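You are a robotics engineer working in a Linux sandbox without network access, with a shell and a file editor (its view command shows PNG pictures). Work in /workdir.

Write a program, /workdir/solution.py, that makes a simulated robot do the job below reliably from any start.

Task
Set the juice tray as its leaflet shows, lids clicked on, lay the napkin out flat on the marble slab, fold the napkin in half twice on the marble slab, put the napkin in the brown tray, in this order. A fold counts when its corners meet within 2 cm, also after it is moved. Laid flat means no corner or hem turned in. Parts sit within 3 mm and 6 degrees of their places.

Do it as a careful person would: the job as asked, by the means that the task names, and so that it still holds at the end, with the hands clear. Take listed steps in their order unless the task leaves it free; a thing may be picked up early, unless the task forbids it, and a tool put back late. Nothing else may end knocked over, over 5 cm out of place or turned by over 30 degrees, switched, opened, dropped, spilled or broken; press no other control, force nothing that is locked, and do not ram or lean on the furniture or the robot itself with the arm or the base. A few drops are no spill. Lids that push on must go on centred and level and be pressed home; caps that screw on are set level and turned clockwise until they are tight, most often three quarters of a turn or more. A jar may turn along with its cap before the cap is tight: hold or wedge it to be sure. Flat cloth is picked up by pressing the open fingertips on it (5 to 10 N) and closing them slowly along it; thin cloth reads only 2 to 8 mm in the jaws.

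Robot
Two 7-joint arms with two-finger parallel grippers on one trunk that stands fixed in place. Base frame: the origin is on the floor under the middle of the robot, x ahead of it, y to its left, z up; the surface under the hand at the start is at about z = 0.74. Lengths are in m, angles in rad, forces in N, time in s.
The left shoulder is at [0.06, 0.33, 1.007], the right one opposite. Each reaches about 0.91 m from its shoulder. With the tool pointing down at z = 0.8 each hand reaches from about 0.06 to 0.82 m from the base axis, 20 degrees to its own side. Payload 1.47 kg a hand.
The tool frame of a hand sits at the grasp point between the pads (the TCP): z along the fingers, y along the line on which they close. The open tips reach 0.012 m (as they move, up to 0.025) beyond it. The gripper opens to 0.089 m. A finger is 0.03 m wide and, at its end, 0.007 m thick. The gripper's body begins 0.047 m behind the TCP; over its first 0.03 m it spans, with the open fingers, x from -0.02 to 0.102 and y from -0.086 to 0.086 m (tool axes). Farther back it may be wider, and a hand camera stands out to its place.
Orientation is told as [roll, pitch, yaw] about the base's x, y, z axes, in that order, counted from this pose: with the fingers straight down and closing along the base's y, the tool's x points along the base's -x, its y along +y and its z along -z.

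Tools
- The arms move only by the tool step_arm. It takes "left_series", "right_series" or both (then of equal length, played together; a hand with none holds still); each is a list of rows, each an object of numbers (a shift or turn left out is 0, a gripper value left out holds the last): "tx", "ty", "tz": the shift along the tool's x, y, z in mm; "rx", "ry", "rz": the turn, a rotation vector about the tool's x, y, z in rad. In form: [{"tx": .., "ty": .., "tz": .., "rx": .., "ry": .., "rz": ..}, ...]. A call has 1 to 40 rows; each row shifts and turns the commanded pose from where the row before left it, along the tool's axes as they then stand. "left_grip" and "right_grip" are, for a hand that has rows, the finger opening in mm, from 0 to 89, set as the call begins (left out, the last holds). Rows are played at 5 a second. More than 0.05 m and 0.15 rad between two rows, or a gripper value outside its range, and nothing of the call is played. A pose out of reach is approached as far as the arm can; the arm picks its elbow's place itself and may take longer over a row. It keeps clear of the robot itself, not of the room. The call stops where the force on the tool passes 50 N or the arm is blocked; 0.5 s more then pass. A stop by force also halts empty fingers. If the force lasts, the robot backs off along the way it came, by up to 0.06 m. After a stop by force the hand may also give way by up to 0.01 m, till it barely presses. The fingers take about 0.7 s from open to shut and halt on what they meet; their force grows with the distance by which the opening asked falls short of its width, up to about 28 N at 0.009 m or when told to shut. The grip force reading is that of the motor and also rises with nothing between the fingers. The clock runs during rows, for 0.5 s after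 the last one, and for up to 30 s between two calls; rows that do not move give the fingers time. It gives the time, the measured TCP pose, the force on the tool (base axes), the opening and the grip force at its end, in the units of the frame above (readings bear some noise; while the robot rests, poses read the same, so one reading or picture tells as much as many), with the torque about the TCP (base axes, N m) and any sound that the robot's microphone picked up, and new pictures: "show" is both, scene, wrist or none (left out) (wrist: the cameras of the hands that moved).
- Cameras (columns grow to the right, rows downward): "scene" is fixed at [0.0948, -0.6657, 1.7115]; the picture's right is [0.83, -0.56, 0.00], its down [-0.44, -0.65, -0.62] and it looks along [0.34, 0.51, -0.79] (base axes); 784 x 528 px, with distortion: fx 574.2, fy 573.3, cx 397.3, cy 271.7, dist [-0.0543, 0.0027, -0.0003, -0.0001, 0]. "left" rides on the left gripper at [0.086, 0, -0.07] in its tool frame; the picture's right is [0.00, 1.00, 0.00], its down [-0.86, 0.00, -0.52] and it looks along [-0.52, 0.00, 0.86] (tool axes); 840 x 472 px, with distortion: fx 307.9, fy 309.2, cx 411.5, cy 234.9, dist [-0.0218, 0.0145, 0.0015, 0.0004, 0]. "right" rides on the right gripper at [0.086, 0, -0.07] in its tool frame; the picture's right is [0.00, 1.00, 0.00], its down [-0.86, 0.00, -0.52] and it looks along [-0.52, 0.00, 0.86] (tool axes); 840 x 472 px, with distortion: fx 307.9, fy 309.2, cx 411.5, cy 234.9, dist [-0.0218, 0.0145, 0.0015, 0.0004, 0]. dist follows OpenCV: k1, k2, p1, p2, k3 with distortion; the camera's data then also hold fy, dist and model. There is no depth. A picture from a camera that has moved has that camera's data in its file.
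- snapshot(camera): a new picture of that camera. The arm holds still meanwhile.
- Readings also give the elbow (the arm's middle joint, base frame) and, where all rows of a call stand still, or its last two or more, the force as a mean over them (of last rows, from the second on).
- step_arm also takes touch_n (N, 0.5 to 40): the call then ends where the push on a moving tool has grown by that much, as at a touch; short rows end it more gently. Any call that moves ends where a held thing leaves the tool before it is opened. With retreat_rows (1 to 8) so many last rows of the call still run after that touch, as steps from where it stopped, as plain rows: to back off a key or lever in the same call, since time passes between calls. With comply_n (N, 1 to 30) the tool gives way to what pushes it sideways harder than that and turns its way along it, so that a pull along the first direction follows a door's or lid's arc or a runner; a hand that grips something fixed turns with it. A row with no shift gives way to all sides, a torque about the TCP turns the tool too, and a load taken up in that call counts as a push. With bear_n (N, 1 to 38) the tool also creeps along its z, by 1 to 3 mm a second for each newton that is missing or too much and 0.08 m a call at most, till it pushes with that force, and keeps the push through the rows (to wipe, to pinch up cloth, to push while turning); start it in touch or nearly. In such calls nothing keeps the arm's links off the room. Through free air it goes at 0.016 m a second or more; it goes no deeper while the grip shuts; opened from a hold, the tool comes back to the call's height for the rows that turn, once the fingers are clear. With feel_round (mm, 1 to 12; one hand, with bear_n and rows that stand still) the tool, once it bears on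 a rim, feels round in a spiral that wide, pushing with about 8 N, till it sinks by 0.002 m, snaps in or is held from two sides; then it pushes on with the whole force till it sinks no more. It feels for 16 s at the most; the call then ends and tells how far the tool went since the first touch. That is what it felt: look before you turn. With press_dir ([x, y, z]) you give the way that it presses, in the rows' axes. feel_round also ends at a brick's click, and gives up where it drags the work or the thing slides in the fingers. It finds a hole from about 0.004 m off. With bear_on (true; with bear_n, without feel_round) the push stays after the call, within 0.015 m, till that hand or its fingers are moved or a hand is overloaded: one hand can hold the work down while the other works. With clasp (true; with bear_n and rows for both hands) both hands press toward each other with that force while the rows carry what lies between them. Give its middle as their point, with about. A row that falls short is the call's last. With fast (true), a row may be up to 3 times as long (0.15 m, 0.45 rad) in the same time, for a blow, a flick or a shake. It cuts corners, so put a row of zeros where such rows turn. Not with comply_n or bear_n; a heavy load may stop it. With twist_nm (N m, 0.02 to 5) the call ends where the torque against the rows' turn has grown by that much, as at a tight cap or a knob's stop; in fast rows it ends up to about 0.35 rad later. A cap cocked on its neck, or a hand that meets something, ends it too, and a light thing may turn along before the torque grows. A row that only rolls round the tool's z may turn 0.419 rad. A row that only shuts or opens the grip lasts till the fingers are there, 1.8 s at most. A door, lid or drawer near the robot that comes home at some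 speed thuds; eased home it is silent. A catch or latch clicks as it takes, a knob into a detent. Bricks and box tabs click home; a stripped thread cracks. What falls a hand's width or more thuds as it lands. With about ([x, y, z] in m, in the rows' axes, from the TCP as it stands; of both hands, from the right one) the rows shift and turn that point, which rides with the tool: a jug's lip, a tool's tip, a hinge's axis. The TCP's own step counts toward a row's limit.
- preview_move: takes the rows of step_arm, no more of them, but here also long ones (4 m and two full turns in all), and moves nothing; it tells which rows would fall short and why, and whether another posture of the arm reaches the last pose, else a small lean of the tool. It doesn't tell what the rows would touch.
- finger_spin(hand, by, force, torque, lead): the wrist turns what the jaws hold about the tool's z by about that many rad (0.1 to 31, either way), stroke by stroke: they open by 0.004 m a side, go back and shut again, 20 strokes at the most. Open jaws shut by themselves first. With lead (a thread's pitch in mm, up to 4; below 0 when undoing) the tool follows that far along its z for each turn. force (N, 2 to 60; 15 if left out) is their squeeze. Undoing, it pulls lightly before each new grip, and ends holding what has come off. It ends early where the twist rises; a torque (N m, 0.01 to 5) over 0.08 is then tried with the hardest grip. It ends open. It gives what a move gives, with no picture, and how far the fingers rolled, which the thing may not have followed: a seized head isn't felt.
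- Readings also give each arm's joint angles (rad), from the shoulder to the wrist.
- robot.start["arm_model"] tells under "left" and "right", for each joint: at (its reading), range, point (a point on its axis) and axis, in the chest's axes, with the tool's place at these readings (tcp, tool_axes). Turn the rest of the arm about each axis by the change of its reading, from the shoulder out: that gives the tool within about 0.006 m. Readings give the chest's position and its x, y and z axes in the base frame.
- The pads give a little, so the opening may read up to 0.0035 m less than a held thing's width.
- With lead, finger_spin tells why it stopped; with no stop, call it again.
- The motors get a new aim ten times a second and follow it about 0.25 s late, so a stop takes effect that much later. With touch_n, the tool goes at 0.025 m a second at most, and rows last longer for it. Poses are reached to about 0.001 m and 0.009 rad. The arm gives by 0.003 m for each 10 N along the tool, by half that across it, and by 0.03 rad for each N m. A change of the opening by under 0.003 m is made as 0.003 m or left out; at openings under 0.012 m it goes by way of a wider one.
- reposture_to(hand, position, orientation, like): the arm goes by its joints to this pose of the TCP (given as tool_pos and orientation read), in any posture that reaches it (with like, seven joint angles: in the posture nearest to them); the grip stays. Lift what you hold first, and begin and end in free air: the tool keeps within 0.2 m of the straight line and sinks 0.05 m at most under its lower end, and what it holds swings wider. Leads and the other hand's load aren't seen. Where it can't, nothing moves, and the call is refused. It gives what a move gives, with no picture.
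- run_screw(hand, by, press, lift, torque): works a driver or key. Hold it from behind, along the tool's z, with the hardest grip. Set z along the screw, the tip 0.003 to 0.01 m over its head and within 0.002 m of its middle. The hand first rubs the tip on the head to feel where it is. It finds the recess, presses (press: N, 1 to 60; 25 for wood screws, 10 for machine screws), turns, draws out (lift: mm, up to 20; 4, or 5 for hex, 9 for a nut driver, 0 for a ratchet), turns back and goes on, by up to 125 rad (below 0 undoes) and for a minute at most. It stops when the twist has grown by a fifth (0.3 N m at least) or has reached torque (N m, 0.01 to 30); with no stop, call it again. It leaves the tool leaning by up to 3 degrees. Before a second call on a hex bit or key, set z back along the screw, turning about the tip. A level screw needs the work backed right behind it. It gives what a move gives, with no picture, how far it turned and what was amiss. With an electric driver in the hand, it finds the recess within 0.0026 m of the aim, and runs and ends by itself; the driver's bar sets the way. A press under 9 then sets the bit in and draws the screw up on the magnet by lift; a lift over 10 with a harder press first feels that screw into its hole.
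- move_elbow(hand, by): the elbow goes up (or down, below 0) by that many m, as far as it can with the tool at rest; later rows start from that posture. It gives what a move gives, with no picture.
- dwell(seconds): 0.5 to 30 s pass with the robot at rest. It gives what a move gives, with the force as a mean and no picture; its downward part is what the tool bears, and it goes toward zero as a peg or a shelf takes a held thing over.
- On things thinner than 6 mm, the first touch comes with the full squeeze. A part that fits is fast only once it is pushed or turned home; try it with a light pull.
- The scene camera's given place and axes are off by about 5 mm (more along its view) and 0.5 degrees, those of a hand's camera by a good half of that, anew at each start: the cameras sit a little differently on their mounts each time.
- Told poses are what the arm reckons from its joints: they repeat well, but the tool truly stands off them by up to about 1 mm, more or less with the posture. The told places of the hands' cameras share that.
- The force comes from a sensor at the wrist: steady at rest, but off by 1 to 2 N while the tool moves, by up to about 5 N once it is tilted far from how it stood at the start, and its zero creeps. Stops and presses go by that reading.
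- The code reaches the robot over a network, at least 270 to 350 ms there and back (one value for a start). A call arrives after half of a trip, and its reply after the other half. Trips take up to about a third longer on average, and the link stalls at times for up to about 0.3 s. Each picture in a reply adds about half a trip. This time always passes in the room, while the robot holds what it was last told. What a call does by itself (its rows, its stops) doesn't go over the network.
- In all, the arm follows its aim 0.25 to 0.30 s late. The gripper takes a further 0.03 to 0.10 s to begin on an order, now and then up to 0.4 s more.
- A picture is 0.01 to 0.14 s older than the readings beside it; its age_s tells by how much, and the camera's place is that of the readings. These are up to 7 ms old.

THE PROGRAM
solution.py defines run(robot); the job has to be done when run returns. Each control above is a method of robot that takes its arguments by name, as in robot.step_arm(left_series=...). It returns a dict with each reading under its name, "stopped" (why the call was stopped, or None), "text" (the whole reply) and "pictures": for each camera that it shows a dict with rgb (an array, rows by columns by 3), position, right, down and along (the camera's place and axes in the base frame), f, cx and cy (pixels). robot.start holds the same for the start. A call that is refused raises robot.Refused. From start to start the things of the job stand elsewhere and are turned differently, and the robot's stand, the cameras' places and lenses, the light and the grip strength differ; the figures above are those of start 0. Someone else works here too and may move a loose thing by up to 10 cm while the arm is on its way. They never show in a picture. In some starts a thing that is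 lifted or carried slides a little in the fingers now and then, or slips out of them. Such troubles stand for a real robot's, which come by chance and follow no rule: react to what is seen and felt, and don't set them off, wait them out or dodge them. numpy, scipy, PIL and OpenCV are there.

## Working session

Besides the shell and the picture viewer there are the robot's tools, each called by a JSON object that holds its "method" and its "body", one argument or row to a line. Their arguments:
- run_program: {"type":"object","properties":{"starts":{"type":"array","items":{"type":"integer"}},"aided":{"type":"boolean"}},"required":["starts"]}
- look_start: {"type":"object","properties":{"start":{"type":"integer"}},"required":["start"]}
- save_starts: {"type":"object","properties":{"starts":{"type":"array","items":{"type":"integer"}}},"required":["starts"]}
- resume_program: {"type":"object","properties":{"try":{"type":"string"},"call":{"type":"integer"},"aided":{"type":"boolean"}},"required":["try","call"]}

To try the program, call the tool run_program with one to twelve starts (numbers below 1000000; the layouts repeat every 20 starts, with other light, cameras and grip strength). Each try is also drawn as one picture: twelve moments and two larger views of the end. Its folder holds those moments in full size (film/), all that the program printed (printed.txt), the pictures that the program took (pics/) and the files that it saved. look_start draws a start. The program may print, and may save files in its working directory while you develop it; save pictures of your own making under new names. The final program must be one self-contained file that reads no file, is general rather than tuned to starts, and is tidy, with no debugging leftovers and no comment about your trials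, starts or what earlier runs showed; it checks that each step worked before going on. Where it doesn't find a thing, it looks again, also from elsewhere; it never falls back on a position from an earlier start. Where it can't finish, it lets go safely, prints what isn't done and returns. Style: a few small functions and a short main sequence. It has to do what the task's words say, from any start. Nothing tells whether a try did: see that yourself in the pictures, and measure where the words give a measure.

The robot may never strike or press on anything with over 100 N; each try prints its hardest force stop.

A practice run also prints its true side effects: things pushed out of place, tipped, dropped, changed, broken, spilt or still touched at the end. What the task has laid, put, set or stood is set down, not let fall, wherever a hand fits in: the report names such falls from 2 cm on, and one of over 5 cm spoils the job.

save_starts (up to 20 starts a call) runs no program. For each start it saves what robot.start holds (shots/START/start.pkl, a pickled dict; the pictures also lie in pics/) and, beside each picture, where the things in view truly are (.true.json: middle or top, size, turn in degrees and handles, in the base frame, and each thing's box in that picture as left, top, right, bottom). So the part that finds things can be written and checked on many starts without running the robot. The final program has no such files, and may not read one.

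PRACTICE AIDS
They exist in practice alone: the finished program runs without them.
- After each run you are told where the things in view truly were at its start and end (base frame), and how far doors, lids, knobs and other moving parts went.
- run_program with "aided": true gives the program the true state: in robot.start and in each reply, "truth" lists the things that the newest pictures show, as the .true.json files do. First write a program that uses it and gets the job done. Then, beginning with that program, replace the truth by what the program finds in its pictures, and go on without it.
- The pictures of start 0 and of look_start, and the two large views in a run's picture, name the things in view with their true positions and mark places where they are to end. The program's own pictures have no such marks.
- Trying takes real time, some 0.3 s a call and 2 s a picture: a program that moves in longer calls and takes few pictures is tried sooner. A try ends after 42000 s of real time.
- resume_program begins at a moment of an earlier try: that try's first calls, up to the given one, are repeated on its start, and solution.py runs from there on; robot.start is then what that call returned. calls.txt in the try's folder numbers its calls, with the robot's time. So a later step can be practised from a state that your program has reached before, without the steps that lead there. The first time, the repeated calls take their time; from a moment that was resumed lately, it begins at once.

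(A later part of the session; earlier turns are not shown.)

```bash
cd /workdir; cat src/a_core.py
```

```text
"""Sets the juice tray, then lays the napkin flat, folds it twice and puts it in the tray."""
from dataclasses import dataclass
from functools import cached_property

import cv2
import numpy as np
from scipy import ndimage
from scipy.optimize import least_squares
from scipy.spatial.transform import Rotation

TABLE = 0.74
TIP = 0.025                       # nearly shut fingertips beyond the TCP
OPEN = 0.089
SHOULDER = {"left": np.array([0.06, 0.33]), "right": np.array([0.06, -0.33])}
FINGERS_DOWN = np.diag([-1.0, 1.0, -1.0])
UP = np.array([0.0, 0.0, 1.0])


class Trouble(Exception):
    """A step that could not be done."""


class Slipped(Exception):
    """The fingers have lost what they should hold."""


# ---------------------------------------------------------------- geometry

def vec(*values):
    return np.array(values, float)


def at(xy, z):
    return vec(xy[0], xy[1], z)


def unit(v):
    return v / (np.linalg.norm(v, axis=-1, keepdims=True) + 1e-12)


def apart(a, b):
    return np.linalg.norm((a - b)[..., :2], axis=-1)


def heading(v):
    return np.arctan2(v[1], v[0])


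def towards(angle):
    return vec(np.cos(angle), np.sin(angle))


def wrapped(angle):
    return heading(towards(angle))


def turned(rotvec):
    return Rotation.from_rotvec(rotvec).as_matrix()


def turn_between(first, second):
    return Rotation.from_matrix(first.T @ second).as_rotvec()


def frame(yaw, lean=(0, 0)):
    """Tool axes for a yaw, with the fingers leaning along the level vector lean (rad)."""
    return turned([lean[1], -lean[0], 0]) @ turned(yaw * UP) @ FINGERS_DOWN


def yaw_and_lean(axes):
    lean = unit(axes[:2, 2]) * np.arctan2(np.linalg.norm(axes[:2, 2]), -axes[2, 2])
    return heading(-(turned([-lean[1], lean[0], 0]) @ axes)[:, 0]), lean


def bearing(hand, position):
    return heading(position[:2] - SHOULDER[hand])


def wrist_turn(hand, position, yaw):
    """The yaw counted from the arm's own direction; the wrist cannot pass through 0."""
    return (yaw - bearing(hand, position)) % (2 * np.pi)


def tipped(tip, axes):
    """The pose that puts the fingertips at tip."""
    return tip - TIP * axes[:, 2], axes


def reaching(hand, tip, yaw, lean=(0, 0)):
    """The pose that puts the fingertips at tip, leaning out or in as far as the arm needs."""
    out = unit(tip[:2] - SHOULDER[hand])
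    for extra in sorted(np.arange(-0.5, 1.0, 0.025), key=abs):
        axes = frame(yaw, np.array(lean) + extra * out)
        wrist = tip - 0.289 * axes[:, 2] - at(SHOULDER[hand], 1.007)
        if np.linalg.norm(wrist) < 0.69 and np.linalg.norm(wrist[:2]) > 0.232:
            break
    return tipped(tip, axes)


def lattice(low, high, step, z):
    """Points of a level rectangle; rows run along x and columns along y."""
    x, y = np.meshgrid(np.arange(low[0], high[0], step), np.arange(low[1], high[1], step), indexing="ij")
    return np.stack([x, y, np.full_like(x, z)], -1)


def combinations(*ranges):
    """All rows of numbers from ranges round zero, each given as the count of steps to either side and their size."""
    values = [np.arange(-count, count + 1) * step for count, step in ranges]
    return np.stack(np.meshgrid(*values), -1).reshape(-1, len(ranges))


def lookup(points, pixels):
    """The points of a lattice at pixels (column, row) of a picture drawn on it."""
    return points[0, 0] + np.asarray(pixels, float) @ (np.array([points[0, 1], points[1, 0]]) - points[0, 0])


# ---------------------------------------------------------------- the robot

class Rig:
    """Keeps the commanded pose and the camera correction of both hands."""

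    def __init__(self, robot):
        self.robot, self.state, self.snaps = robot, robot.start, 0
        self.aim = {hand: self.pose(hand) for hand in SHOULDER}
        self.fix = {hand: np.zeros(6) for hand in SHOULDER}

    def pose(self, hand):
        axes = Rotation.from_euler("xyz", self.state[hand + "_orientation"]).as_matrix() @ FINGERS_DOWN
        return np.array(self.state[hand + "_tool_pos"]), axes

    def width(self, hand):
        return self.state[hand + "_grip_width"]

    def force(self, hand):
        return np.array(self.state[hand + "_force"])

    def rows(self, paths, step):
        """Cuts the hands' ways into rows of equal number."""
        rows = {hand: [] for hand in paths}
        now = {hand: self.aim[hand] for hand in paths}
        for goals in zip(*paths.values()):
            legs = {hand: (position - now[hand][0], turn_between(now[hand][1], axes))
                    for hand, (position, axes) in zip(paths, goals)}
            count = 1 + int(max(max(np.linalg.norm(shift) / step, np.linalg.norm(turn) / 0.14)
                                for shift, turn in legs.values()))
            for hand, (shift, turn) in legs.items():
                for i in range(count):
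                    values = np.r_[1000 * shift @ now[hand][1] @ turned(turn * i / count), turn] / count
                    rows[hand].append(dict(zip(("tx", "ty", "tz", "rx", "ry", "rz"), values.tolist())))
            now = dict(zip(paths, goals))
        return rows

    def move(self, paths, grip=None, step=0.045, hold=0, **options):
        """Leads hands through lists of (position, axes); tells whether they got to the end."""
        rows = {hand: series + [{"tx": 0.0}] * hold for hand, series in self.rows(paths, step).items()}
        grips = {} if grip is None else {hand + "_grip": 1000 * float(min(grip, OPEN)) for hand in paths}
        for first in range(0, len(next(iter(rows.values()))), 40):
            series = {hand + "_series": rows[hand][first:first + 40] for hand in paths}
            self.state = self.robot.step_arm(**series, **grips, **options)
            self.snaps += "snap" in str(self.state.get("heard"))
            cut = self.state["stopped"] or any("out of reach" in key for key in self.state)
            if cut:
                break
        for hand, path in paths.items():
            self.track(hand, *path[-1], cut, "bear_n" in options)
        return not cut

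    def track(self, hand, position, axes, cut, crept):
        """Draws the aim toward the readings: wholly after a stop, gently in free air, not under load."""
        shift, turn = self.pose(hand)[0] - position, turn_between(axes, self.pose(hand)[1])
        free = np.linalg.norm(self.force(hand)) < 4
        follow = 1 if cut or crept or free and np.linalg.norm(shift) > 0.003 else 0.3 * free
        swing = 1 if cut or free and np.linalg.norm(turn) > 0.02 else 0.3 * free
        self.aim[hand] = position + follow * shift, axes @ turned(swing * turn)

    def shift(self, hands, by=(0, 0, 0), **options):
        return self.move({hand: [(self.aim[hand][0] + by, self.aim[hand][1])] for hand in hands}, **options)

    def rise(self, hand, z, **options):
        return self.shift([hand], max(z - self.aim[hand][0][2], 0) * UP, **options)

    def go(self, hand, pose, **options):
        """Goes straight to a pose, turning the wrist the way round that its joint allows."""
        ends = []
        for position, axes in (self.aim[hand], pose):
            yaw, lean = yaw_and_lean(axes)
            ends.append(np.r_[position, wrist_turn(hand, position, yaw), lean])
        way = [(p[:3], frame(bearing(hand, p) + p[3], p[4:])) for p in np.linspace(*ends, 5)[1:]]
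        return self.move({hand: way}, **options)

    def reposture(self, hand, position, turn):
        """Goes by the joints to an upright pose, with the elbow up and the wrist not flipped."""
        yaw = wrapped(bearing(hand, position) + turn)
        side, out = np.sign(SHOULDER[hand][1]), 3.5 * (apart(position[:2], SHOULDER[hand]) - 0.47)
        like = vec(-side * bearing(hand, position), out, 0, 1.9 - out, 0, 1.25, side * (turn - np.pi))
        try:
            self.state = self.robot.reposture_to(hand=hand, position=position.tolist(),
                                                 orientation=[0, 0, float(yaw)], like=like.tolist())
            self.aim[hand] = self.pose(hand) if self.state["stopped"] else (position, frame(yaw))
        except self.robot.Refused:
            self.go(hand, (position, frame(yaw)))

    def park(self, hand):
        self.rise(hand, 0.98)
        self.reposture(hand, at(SHOULDER[hand] * (1, 1.6) + (0.27, 0), 1.02), np.pi)

    def look(self, hand, pose=None):
        if pose is not None:
            self.go(hand, pose)
        return View(self.robot.snapshot(camera=hand)["pictures"][hand], self.fix[hand])
```

```bash
cd /workdir; cat src/b_see.py
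```

```text
# ---------------------------------------------------------------- seeing

class View:
    """A hand camera's picture, with its told pose corrected by fix (shift, rotation vector)."""

    def __init__(self, picture, fix):
        told = np.array([picture["right"], picture["down"], picture["along"]]).T
        self.picture, self.rgb = picture, picture["rgb"]
        self.origin = np.array(picture["position"]) + told @ fix[:3]
        self.axes = told @ turned(fix[3:])
        self.lens = np.array([[picture["f"], 0, picture["cx"]], [0, picture["fy"], picture["cy"]], [0, 0, 1]])
        self.dist = np.array(picture["dist"], float)

    def pixels(self, points):
        x, y, depth = np.moveaxis((points - self.origin) @ self.axes, -1, 0).astype(np.float32)
        x, y = x / np.maximum(depth, 1e-3), y / np.maximum(depth, 1e-3)
        k1, k2, p1, p2, k3 = self.dist.tolist()
        (fx, _, cx), (_, fy, cy) = self.lens[:2].tolist()
        r2 = np.minimum(x * x + y * y, 4)
        gain = 1 + r2 * (k1 + r2 * (k2 + r2 * k3)) + 2 * p1 * y + 2 * p2 * x
        return np.stack([(x * gain + p2 * r2) * fx + cx, (y * gain + p1 * r2) * fy + cy], -1)

    def shows(self, pixels, rows=1.0):
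        height, width = self.rgb.shape[:2]
        return ((pixels > 2) & (pixels < (width - 3, rows * height - 3))).all(-1)

    def on_table(self, pixels):
        flat = cv2.undistortPoints(np.array(pixels, float).reshape(-1, 1, 2), self.lens, self.dist)[:, 0]
        rays = np.c_[flat, np.ones(len(flat))] @ self.axes.T
        return self.origin[:2] + rays[:, :2] * ((TABLE - self.origin[2]) / rays[:, 2:])

    def colours(self, points):
        """The colours at a table of points, and which of them lie in the picture above the fingers."""
        pixels = self.pixels(points)
        return cv2.remap(self.rgb, pixels, None, cv2.INTER_LINEAR) + 1.0, self.shows(pixels, 0.6)

    @cached_property
    def edges(self):
        """For each pixel, how clear an edge lies there, as a vector at twice the angle of its normal."""
        smooth = cv2.GaussianBlur(np.log(self.rgb.astype(np.float32) + 25), (0, 0), 0.8)
        gx, gy = (cv2.Sobel(smooth, -1, *order, scale=0.125) for order in ((1, 0), (0, 1)))
        energy = (gx * gx + gy * gy).sum(-1)
        doubled = np.dstack([(gx * gx - gy * gy).sum(-1), 2 * (gx * gy).sum(-1)])
        return doubled / (0.6 * energy + 1.2 * cv2.GaussianBlur(energy, (0, 0), 3) + 4e-4)[..., None]

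    def posed(self, shape, bases, axis):
        """A shape's strokes at each of the bases; a round thing turns its front to the camera."""
        side = unit(np.cross(axis, self.origin - bases))
        frames = np.stack(np.broadcast_arrays(np.cross(side, axis), side, axis), -2)
        return (shape.reshape(-1, 3) @ frames + bases[:, None]).reshape(len(bases), -1, 2, 3)

    def match(self, shape, bases, axis=UP):
        """For each base, how well the picture's edges follow the shape, and how much of it is in view."""
        ends = self.pixels(self.posed(shape, bases, axis))
        middle, run = (ends[:, :, 0] + ends[:, :, 1]) / 2, ends[:, :, 1] - ends[:, :, 0]
        edge, x, y = cv2.remap(self.edges, middle, None, cv2.INTER_LINEAR), run[..., 0], run[..., 1]
        along = (edge[..., 0] * (y * y - x * x) - edge[..., 1] * 2 * x * y) / (x * x + y * y + 1e-6)
        return along.mean(1), self.shows(middle).mean(1)


def line(start, end, count):
    """Short strokes, as pairs of points, spread from start to end."""
    knots = np.linspace(start, end, count + 1)
    return np.stack([0.6 * knots[:-1] + 0.4 * knots[1:], 0.4 * knots[:-1] + 0.6 * knots[1:]], 1)


def wound(strokes):
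    """Strokes in m from strokes given as radius (mm), height (mm) and angle from the front."""
    radius, height, angle = np.moveaxis(strokes, -1, 0)
    return np.stack([radius * np.cos(angle), radius * np.sin(angle), height], -1) / 1000


def circle(radius, height, count, span=np.pi):
    return wound(line((radius, height, -span), (radius, height, span), count))


def arc(radius, height, count):
    return circle(radius, height, count, 1.25)


def flanks(low, high, count):
    return np.concatenate([wound(line((*low, angle), (*high, angle), count)) for angle in (-1.45, 1.45)])


def scan(views, shape, points):
    """The points of a lattice where a shape fits the views best, each with its score, the best first."""
    total = seen = 0
    for view in views:
        fit, shown = np.array([view.match(shape, row) for row in points]).swapaxes(0, 1)
        total, seen = total + ndimage.maximum_filter(fit, 3), seen + shown
    total = ndimage.gaussian_filter(total / np.maximum(seen, min(len(views), 2)), 0.6)
    peaks = total == ndimage.maximum_filter(total, 15)
    return sorted(zip(total[peaks], points[peaks]), key=lambda peak: -peak[0])[:8]


def refine(views, shape, base, reach, axis=UP):
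    """The best fit of a shape within reach of base, and its score."""
    for half, step in ((reach, 0.0007), (0.001, 0.0002)):
        points = lattice(base - half, base + half, step, base[2]).reshape(-1, 3)
        fit, seen = np.sum([view.match(shape, points, axis) for view in views], 0)
        scores = fit / np.maximum(seen, 1)
        base = points[scores.argmax()]
    return base, scores.max()


def veins(view, points):
    """The marble's pattern seen from straight above, and where it is seen."""
    top, seen = view.colours(points)
    steep = apart(points, view.origin) < 1.15 * (view.origin[2] - TABLE)
    pale = (top.min(-1) > 0.72 * top.max(-1)) & (top.mean(-1) > 50) & seen & steep
    grey = np.log(top.mean(-1))
    pattern = cv2.GaussianBlur(grey, (0, 0), 1.3) - cv2.GaussianBlur(grey, (0, 0), 6)
    return np.clip(128 + 900 * pattern, 0, 255).astype(np.uint8), ndimage.binary_erosion(pale, iterations=14)


def same_spots(views, points):
    """Spots of the marble that two views share: the views' numbers and the pixels in each."""
    maps = [veins(view, points) for view in views]
    for i, j in zip(*np.triu_indices(len(views), 1)):
        (first, seen), (second, also) = maps[i], maps[j]
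        spots = cv2.goodFeaturesToTrack(first, 120, 0.03, 9, mask=(seen & also).astype(np.uint8), blockSize=11)
        if spots is not None:
            found = cv2.calcOpticalFlowPyrLK(first, second, spots, None, winSize=(31, 31), maxLevel=2)[0]
            back = cv2.calcOpticalFlowPyrLK(second, first, found, None, winSize=(31, 31), maxLevel=2)[0]
            good = np.linalg.norm(back - spots, axis=-1) < 0.5
            if good.any():
                yield i, j, views[i].pixels(lookup(points, spots[good])), views[j].pixels(lookup(points, found[good]))


def fit_mount(pictures, centre):
    """The correction of a camera's mount that makes its pictures of the marble agree."""
    def misfit(fix, pairs):
        views = [View(picture, fix) for picture in pictures]
        gaps = [(views[i].on_table(a) - views[j].on_table(b)).ravel() for i, j, a, b in pairs]
        return 1000 * np.concatenate(gaps + [fix * np.repeat([0.08, 0.05], 3)] * 100)

    fix, points = np.zeros(6), lattice(centre - 0.22, centre + 0.22, 0.001, TABLE)
    for _ in range(3):
        pairs = list(same_spots([View(picture, fix) for picture in pictures], points))
        fix = least_squares(misfit, fix, args=(pairs,), loss="soft_l1", f_scale=0.4, x_scale=0.003).x
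    log('   mount', mm(fix, 1), 'n', sum(len(p[2]) for p in pairs), 'res', round(np.median(np.abs(misfit(fix, pairs))), 2))  #D
    return fix


def calibrate(rig, hand, centre):
    """Corrects a hand's camera by turning it over the marble; gives the corrected views."""
    rig.reposture(hand, at(centre, 1.0), 2.1)
    rig.shift([hand], grip=OPEN)
    tag('marble')  #D
    pictures = [rig.look(hand, (at(centre, z), frame(bearing(hand, centre) + turn))).picture
                for z, turn in ((1.0, 2.1), (1.0, 4.2), (0.92, 5.2), (0.92, 3.1), (0.92, 1.0))]
    rig.fix[hand] = fit_mount(pictures, centre)
    rig.park(hand)
    return [View(picture, rig.fix[hand]) for picture in pictures]


def mosaic(views, points):
    """The median colour that the views show at the points of a lattice; grey where none shows them."""
    colours, seen = (np.array(each) for each in zip(*[view.colours(points) for view in views]))
    return np.ma.median(np.ma.array(colours, mask=np.repeat(~seen[..., None], 3, -1)), 0).filled(np.nan)


def find_slab(rig):
    """Corrects both hand cameras and gives the middle of the marble: a pale square amid yellow wood."""
    for centre in (vec(0.42, 0.17), vec(0.38, 0.06), vec(0.34, 0.24)):
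        views = calibrate(rig, "left", centre) + calibrate(rig, "right", centre)
        score, middle = pale_square(views, centre)
        log('   slab', round(score, 2), mm(middle))  #D
        if score > 0.3:
            return middle
    raise Trouble("the marble slab was not found")


def pale_square(views, centre):
    points = lattice(centre - 0.36, centre + 0.38, 0.002, TABLE)
    top = mosaic(views, points)
    pale = np.nan_to_num(np.clip((np.log(top[..., 2] / top[..., 0]) + 0.35) / 0.25, -1, 1))
    inside = np.maximum(*np.meshgrid(abs(np.arange(-90, 91)) - 82.5, abs(np.arange(-92, 93)) - 85, indexing="ij"))
    border = -np.sign(inside) * (abs(inside) < 7)
    fit = cv2.filter2D(pale, -1, border / abs(border).sum(), borderType=cv2.BORDER_CONSTANT)
    return fit.max(), points.reshape(-1, 3)[fit.argmax(), :2]
```

```bash
cd /workdir; cat src/c_tray.py
```

```text
# ---------------------------------------------------------------- finding the tray's parts

@dataclass(eq=False)
class Kind:
    """A round thing: its edges, where its colour is read, its size and how it is held."""
    edges: np.ndarray
    skin: np.ndarray
    radius: float
    height: float
    foot: float = TABLE           # the level on which it stands at first
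    grip: float = 0.0             # fingertips above its base
    opening: float = 0.0
    sink: float = 0.0             # from clear above its place down into it


TRAY_FLOOR = 0.746
RING_SPACING = 0.0655
SHAKER = Kind(np.r_[circle(10, 53.5, 16), arc(14.7, 42, 8), arc(14.7, 49.5, 8), arc(15, 0, 10), flanks((15, 5), (15, 38), 4)],
              np.r_[arc(14.5, 15, 4), arc(14.5, 30, 4)], 0.015, 0.054, grip=0.026, opening=0.055, sink=0.036)
CUP = Kind(np.r_[circle(27, 85, 20), circle(23.7, 85, 20), arc(22.5, 0.5, 10), flanks((23, 10), (26.5, 75), 5)],
           np.r_[arc(25, 40, 8), circle(25.3, 85, 8), circle(22, 70, 8)], 0.027, 0.085, grip=0.055, opening=0.08, sink=0.036)
LID = Kind(np.r_[circle(28.8, 13.5, 24), arc(29, 6, 8), circle(10.8, 28, 14), arc(11, 14, 6), circle(4.75, 26, 10)],
           np.r_[circle(20, 14, 12), arc(11, 21, 4)], 0.029, 0.028, grip=0.0155, opening=0.045, sink=0.022)
STRAW = Kind(np.r_[circle(2.8, 145, 14), circle(4, 145, 6), flanks((4, 50), (4, 135), 6)],
             arc(4, 90, 4), 0.004, 0.145, foot=0.748, grip=0.117, opening=0.032, sink=0.125)
BEAKER = Kind(np.r_[circle(27, 55, 16), circle(24, 55, 16), flanks((24, 5), (27, 50), 3)], arc(25, 30, 6), 0.027, 0.055)
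PUSHER = Kind(np.r_[circle(10.5, 82, 12), circle(20, 50, 14), flanks((13, 55), (13, 78), 3)], circle(7, 82, 6), 0.02, 0.082)
WIDE_RING = Kind(np.r_[circle(29, 13, 20), circle(24.5, 11, 20)], circle(27, 13, 8), 0.029, 0.014, foot=TRAY_FLOOR)
SMALL_RING = Kind(np.r_[circle(20, 12, 16), circle(16, 8, 16)], circle(18, 13, 8), 0.02, 0.014, foot=TRAY_FLOOR)

ORANGE, GREEN, WHITE = vec(0.58, -1.1), vec(-0.45, -0.85), vec(0.17, -0.27)    # log of red and of blue over green
LOOSE = {"shaker": (SHAKER, WHITE), "orange cup": (CUP, ORANGE), "green cup": (CUP, GREEN),
         "orange lid": (LID, ORANGE), "green lid": (LID, GREEN), "first straw": (STRAW, None),
         "second straw": (STRAW, None), "beaker": (BEAKER, None), "pusher": (PUSHER, None)}
THINGS = {**LOOSE, "near ring": (WIDE_RING, None), "middle ring": (SMALL_RING, None), "far ring": (WIDE_RING, None)}

# The leaflet: each part, what it goes into or onto, and the level of its base there.
LEAFLET = (("shaker", "middle ring", TRAY_FLOOR), ("orange cup", "near ring", TRAY_FLOOR),
           ("green cup", "far ring", TRAY_FLOOR), ("orange lid", "orange cup", 0.825),
           ("green lid", "green cup", 0.825), ("first straw", "orange lid", 0.75), ("second straw", "green lid", 0.75))


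def off_colour(views, name, base, axis=UP):
    """How far the colour of what is seen at base lies from that of the named thing."""
    kind, tint = THINGS[name]
    samples = [view.colours(view.posed(kind.skin, base[None], axis)[:, :, 0]) for view in views]
    samples = np.concatenate([colours[seen] for colours, seen in samples])
    if tint is None or not len(samples):
        return 0.0
    red, green, blue = np.log(np.median(samples, 0))
    return np.hypot(red - green - tint[0], 0.5 * (blue - green - tint[1]))


class Scene:
    """Where the tray's parts and their neighbours stand, as the right hand's camera has seen them."""

    def __init__(self, rig, slab):
        self.rig, self.slab, self.places, self.set, self.surveys = rig, slab, {}, [], 0

    def overview(self):
        """Views along the table, from other sides each time."""
        swing = (0, 0.6, -0.6)[self.surveys % 3]
        self.surveys += 1
        self.rig.rise("right", 1.0)
        self.rig.reposture("right", at(self.slab + (0, -0.2), 1.05), 4.4)
        tag('survey')  #D
        return [self.rig.look("right", reaching("right", at(self.slab + (0, y), 1.03), yaw + swing))
                for y, yaw in ((-0.18, 4.71), (-0.45, 4.71), (-0.64, 1.57), (-0.38, 1.57))]

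    def choose(self, name, views, peaks):
        """Takes the best of the peaks that has the thing's colour and is not another thing."""
        others = [self.places[other] for other in LOOSE if other != name and other in self.places]
        free = [(score - 0.25 * off_colour(views, name, base), base) for score, base in peaks
                if all(apart(base, other) > 0.02 for other in others)]
        score, base = max(free, key=lambda peak: peak[0], default=(0, None))
        log('   choose', name, round(score, 2), mm(base), err(name, base), np.round(sorted([f[0] for f in free])[-3:-1], 2))  #D
        if score > 0.22:
            self.places[name] = at(base, self.floor(base, LOOSE[name][0]))

    def floor(self, place, kind):
        if "middle ring" not in self.places or kind is STRAW:
            return kind.foot
        middle, along = self.tray()
        inside = abs((place[:2] - middle) @ along) < 0.1 and -0.21 < (place[:2] - middle) @ (-along[1], along[0]) < 0.1
        return TRAY_FLOOR if inside else TABLE

    def tray(self):
        """The middle of the tray's napkin compartment, and the direction of its row of rings."""
        along = unit((self.places["far ring"] - self.places["near ring"])[:2])
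        return self.places["middle ring"][:2] + 0.1575 * vec(-along[1], along[0]), along

    def survey(self):
        """Finds the rings and all that has not been set yet."""
        views, area = self.overview(), (self.slab + (-0.2, -0.78), self.slab + (0.3, -0.08))
        rings = scan(views, WIDE_RING.edges, lattice(*area, 0.002, TRAY_FLOOR))
        pairs = [(first + second, near, far) for first, near in rings for second, far in rings
                 if abs(apart(near, far) - 2 * RING_SPACING) < 0.008 and far[0] - near[0] > 0.1]
        score, near, far = max(pairs, key=lambda pair: pair[0], default=(0, None, None))
        log('   rings', round(score, 2), near, far)  #D
        if score > 0.8:
            self.places.update({"near ring": near, "middle ring": (near + far) / 2, "far ring": far})
        wanted = [name for name in LOOSE if name not in self.set]
        self.places = {name: place for name, place in self.places.items() if name not in wanted}
        peaks = {kind: scan(views, kind.edges, lattice(*area, 0.002, kind.foot)) for kind in {LOOSE[n][0] for n in wanted}}
        for name in wanted:
            self.choose(name, views, peaks[LOOSE[name][0]])

    def search(self, name):
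        """Looks from three sides for a thing that is no longer where it was."""
        centre, kind = self.places.pop(name)[:2], LOOSE[name][0]
        self.rig.rise("right", 1.0)
        tag('search' + name)  #D
        yaws = bearing("right", centre) + vec(1.1, np.pi, 5.2)
        views = [self.rig.look("right", reaching("right", at(centre - 0.02 * towards(yaw), 0.98), yaw)) for yaw in yaws]
        self.choose(name, views, scan(views, kind.edges, lattice(centre - 0.14, centre + 0.14, 0.002, kind.foot)))

    def sight(self, name, view, base, reach):
        """The place of a thing that the view shows upright within reach of base, or None."""
        found, score = refine([view], THINGS[name][0].edges, base, reach)
        log('   sight', name, round(score, 2), round(off_colour([view], name, found), 2), mm(found - base, 1), err(name, found))  #D
        return found if score - 0.15 * off_colour([view], name, found) > 0.33 else None

    def measure(self, name, base, yaw):
        """Looks at a thing from straight above; gives its place, or None if it is not there."""
        self.rig.rise("right", 0.94)
        tag('over' + name)  #D
        tip = base[:2] + 0.055 * towards(yaw)
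        tip += max(0.235 - apart(tip, SHOULDER["right"]), 0) * unit(tip - SHOULDER["right"])
        return self.sight(name, self.rig.look("right", reaching("right", at(tip, 0.92), yaw)), base, 0.012)

    def locate(self, name, choose_yaw):
        """A thing's exact place and the yaw from which it was seen; searches anew where it is missing."""
        for attempt in range(5):
            if name in self.places:
                yaw = choose_yaw(self.places[name])
                found = self.measure(name, self.places[name], yaw)
                if found is not None:
                    self.places[name] = found
                    return found, yaw
            if attempt == 0 and name in self.places and name in LOOSE:
                self.search(name)
            else:
                self.survey()
        raise Trouble(f"the {name} was not found standing")

    def obstacles(self, but):
        return [(self.places[name], kind.radius, self.places[name][2] + kind.height)
                for name, (kind, _) in LOOSE.items() if name != but and name in self.places]

    def room(self, name, tip, yaw):
        """The hand's distance from other things and from the leaflet, as boxes stacked over its fingertips."""
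        half = LOOSE[name][0].opening / 2
        forward, across, gaps = -towards(yaw), towards(yaw + np.pi / 2), [0.035]
        for back, front, wide, rise in ((-0.017, 0.017, half + 0.012, 0), (-0.02, 0.02, half + 0.042, 0.03),
                                        (-0.02, 0.102, 0.086, 0.07), (-0.042, 0.11, 0.086, 0.1)):
            for base, radius, top in self.obstacles(name):
                x, y = (base - tip)[:2] @ forward, (base - tip)[:2] @ across
                if top + 0.006 > tip[2] + rise:
                    gaps.append(np.hypot(max(back - x, x - front, 0), max(abs(y) - wide, 0)) - radius)
            farthest = tip[0] + max(back * forward[0], front * forward[0]) + wide * abs(across[0])
            gaps.append(self.slab[0] + 0.245 + 0.7 * (tip[2] + rise - TABLE) - farthest)
        return min(gaps)

    def best_yaw(self, name, base):
        """The yaw that leaves the most room to hold the named part at base."""
        tip, (position, axes) = base + LOOSE[name][0].grip * UP, self.rig.aim["right"]
        now, out = wrist_turn("right", position, yaw_and_lean(axes)[0]), bearing("right", base)
        turns = [np.pi] if apart(base[:2], SHOULDER["right"]) < 0.232 else np.arange(0.6, 5.75, 0.13)
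        return out + max(turns, key=lambda turn: self.room(name, tip, out + turn) - 0.001 * abs(turn - now))


# ---------------------------------------------------------------- setting the tray

PADS = 0.012                      # the middle of the pads' grip beyond the TCP
NUDGES = [at(size * towards(2 * np.pi * i / count), 0)
          for size, count in ((0, 1), (0.0025, 5), (0.005, 9)) for i in range(count)]


def keep_hold(rig, hand, least):
    if rig.width(hand) < least:
        raise Slipped


class Hold:
    """How a part sits between the right hand's fingers.

    A seating is four numbers: the tool's x and y where the part's axis passes the pads,
    the length of the axis from there to the part's base, and its pitch about the closing line.
    """

    def __init__(self, rig, name, base, axis=UP):
        position, axes = rig.pose("right")
        (x, _, z), pitch = (base - position) @ axes, np.arctan2(axis @ axes[:, 0], -axis @ axes[:, 2])
        self.rig, self.name, self.kind = rig, name, LOOSE[name][0]
        self.seating = vec(x + (z - PADS) * np.tan(pitch), 0, (z - PADS) / np.cos(pitch), pitch)
        biases = combinations((8, 0.0004), (3, 0.0003), (8, 0.0005), (3, 0.015))
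        tag('got' + name)  #D
        self.bias = biases[self.fits(self.seating + biases).argmax()]

    @staticmethod
    def in_tool(seating):
        """The part's base and axis in the tool's frame."""
        x, y, length, pitch = seating.T
        axis = np.stack([np.sin(pitch), 0 * pitch, -np.cos(pitch)], -1)
        return np.stack([x, y, PADS + 0 * x], -1) - (length * axis.T).T, axis

    def fits(self, seatings):
        """How well a new picture bears out each of the seatings."""
        view, (position, axes), (bases, axis) = self.rig.look("right"), self.rig.pose("right"), self.in_tool(seatings)
        return view.match(self.kind.edges, position + bases @ axes.T, axis @ axes.T)[0]

    def check(self):
        """Sees whether the part has slid along the fingers or pivoted between them."""
        keep_hold(self.rig, "right", 0.004)
        changes = combinations((1, 0.0004), (1, 0.0003), (33, 0.0007), (22, 0.015))
        tag('held' + self.name)  #D
        fits = self.fits(self.seating + self.bias + changes)
        best = (fits - (changes != 0) @ (0, 0, 0.08, 0.1)).argmax()
        self.seating += changes[best] * (0, 0, 1, 1)
        log('   held', self.name, 'slide', mm(changes[best, 2], 1), 'pivot', round(changes[best, 3], 2), 'fit', np.round([fits[best], fits[(changes[:, 2:] == 0).all(1)].max(), fits.max()], 2), 'bias', mm(self.bias, 1), in_truth(self))  #D

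    def pose(self, goal, yaw):
        """The hand's pose that stands the part upright at goal."""
        axes = frame(yaw) @ turned((0, self.seating[3], 0))
        return goal - axes @ self.in_tool(self.seating)[0], axes


def pick(scene, name):
    """Grips a standing part; gives the hold, the place of its base and the tool's yaw."""
    rig, kind = scene.rig, LOOSE[name][0]
    for _ in range(4):
        base, yaw = scene.locate(name, lambda place: scene.best_yaw(name, place))
        position, axes = reaching("right", base + kind.grip * UP, yaw)
        position += 0.015 * abs(axes[2, 0]) * UP
        over = position + (kind.height - kind.grip + 0.012) * UP
        rig.go("right", (at(over, max(over[2], 0.94)), axes), grip=kind.opening)
        rig.move({"right": [(over, axes)]})
        tag('near' + name)  #D
        if scene.sight(name, rig.look("right"), base, 0.005) is None:
            continue
        rig.move({"right": [(position, axes)]}, touch_n=6)
        if rig.pose("right")[0][2] < position[2] + 0.007:
            rig.shift(["right"], grip=0, hold=2)
            log('   gripped', name, mm(rig.width("right"), 1), mm(rig.pose("right")[0] - position, 1), 'room', mm(scene.room(name, base + kind.grip * UP, yaw)))  #D
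            return Hold(rig, name, base), base, yaw
        rig.rise("right", 1.0)
        rig.reposture("right", rig.aim["right"][0], np.pi)
    raise Trouble(f"the {name} could not be gripped")


def carry(scene, hold, goal, yaw):
    """Carries a part, as low as is safe, till it hangs over its goal."""
    rig, kind, start, seat = scene.rig, hold.kind, scene.rig.pose("right"), hold.pose(goal, yaw)
    hang = seat[0][2] - goal[2]
    level = max(goal[2] + kind.sink, 0.81 if kind is STRAW else 0.782) + hang
    for place, radius, top in scene.obstacles(hold.name):
        gap = apart(np.linspace(start[0], goal, 30), place).min() - radius
        level = max(level, top + (0.02 + hang if gap < kind.radius + 0.012 else 0.005 if gap < 0.075 else
                                  -0.035 if gap < 0.14 else -1))
    for pose in ((at(start[0], level), start[1]), (at(seat[0], level), seat[1]), (seat[0] + kind.sink * UP, seat[1])):
        keep_hold(rig, "right", 0.004)
        inject(rig, hold, pose)  #D
        rig.go("right", pose, step=0.025)


def lower(hold, goal, yaw):
    """Lowers a part till it rests, giving way where it lands on a slope; gives its height over goal."""
    rig, kind = hold.rig, hold.kind
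    rig.rise("right", hold.pose(goal, yaw)[0][2] + kind.sink, step=0.025)
    hold.check()
    position, axes = hold.pose(goal, yaw)
    rig.move({"right": [(position + kind.sink * UP, axes)]}, step=0.025)
    for give_way in (True, False):
        rig.shift(["right"], (position[2] - 0.012 - rig.aim["right"][0][2]) * UP, touch_n=4, step=0.005)
        keep_hold(rig, "right", 0.004)
        height = rig.pose("right")[0][2] - position[2]
        log('   down', mm(rig.pose("right")[0] - position, 1), rig.force("right"))  #D
        if height < 0.004 or kind is LID or not give_way:
            return height
        rig.shift(["right"], hold=10, bear_n=8, comply_n=1.5)


def click_on(rig, height, snaps):
    """Feels a lid off the cup's rim, then presses ever harder till it is heard to snap; tells whether it did."""
    if height > 0.0035:
        rig.shift(["right"], hold=2, bear_n=8, feel_round=5)
    for force in (12, 24, 38):
        if rig.snaps == snaps:
            rig.shift(["right"], hold=8, bear_n=force, comply_n=2)
    rig.shift(["right"], hold=6, bear_n=2)
    return rig.snaps > snaps


def fit_in(hold, goal, yaw):
    """Seats a part, tapping round its place till it clicks or sinks; tells whether it is home."""
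    snaps = hold.rig.snaps
    for nudge in NUDGES:
        height = lower(hold, goal + nudge, yaw)
        if click_on(hold.rig, height, snaps) if hold.kind is LID else height < 0.004:
            return True
    return False


def set_part(scene, name, onto, level):
    """Puts one part in its place and checks that it sits there; one that will not go in is put back."""
    rig, kind, found = scene.rig, LOOSE[name][0], None
    for _ in range(5):
        if found is None:
            target, yaw = scene.locate(onto, lambda place: scene.best_yaw(name, at(place, level)))
        goal, home = at(target, level), False
        hold, base, first_yaw = pick(scene, name)
        try:
            carry(scene, hold, goal, yaw)
            home = fit_in(hold, goal, yaw)
            if not home:
                carry(scene, hold, base, first_yaw)
                lower(hold, base, first_yaw)
        except Slipped:
            log('   SLIPPED', name, mm(rig.pose("right")[0]))  #D
            print(f"The {name} slipped out of the fingers.")
        let_go = rig.pose("right")[0]
        rig.shift(["right"], grip=max(rig.width("right"), 2 * kind.radius * (kind is not LID)) + 0.02, hold=1)
        found = scene.measure(name, goal, yaw) if apart(let_go, goal) < 0.03 else None
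        scene.places[name] = at(let_go, scene.floor(let_go, kind)) if found is None else found
        log('   SET', name, home, None if found is None else mm((found - target)[:2], 1), truth(name, goal))  #D
        if home and found is not None and apart(found, goal) < 0.008:
            scene.set.append(name)
            return
    raise Trouble(f"the {name} does not sit in its place")


def set_tray(scene):
    for name, onto, level in LEAFLET:
        set_part(scene, name, onto, level)
    scene.rig.park("right")
```

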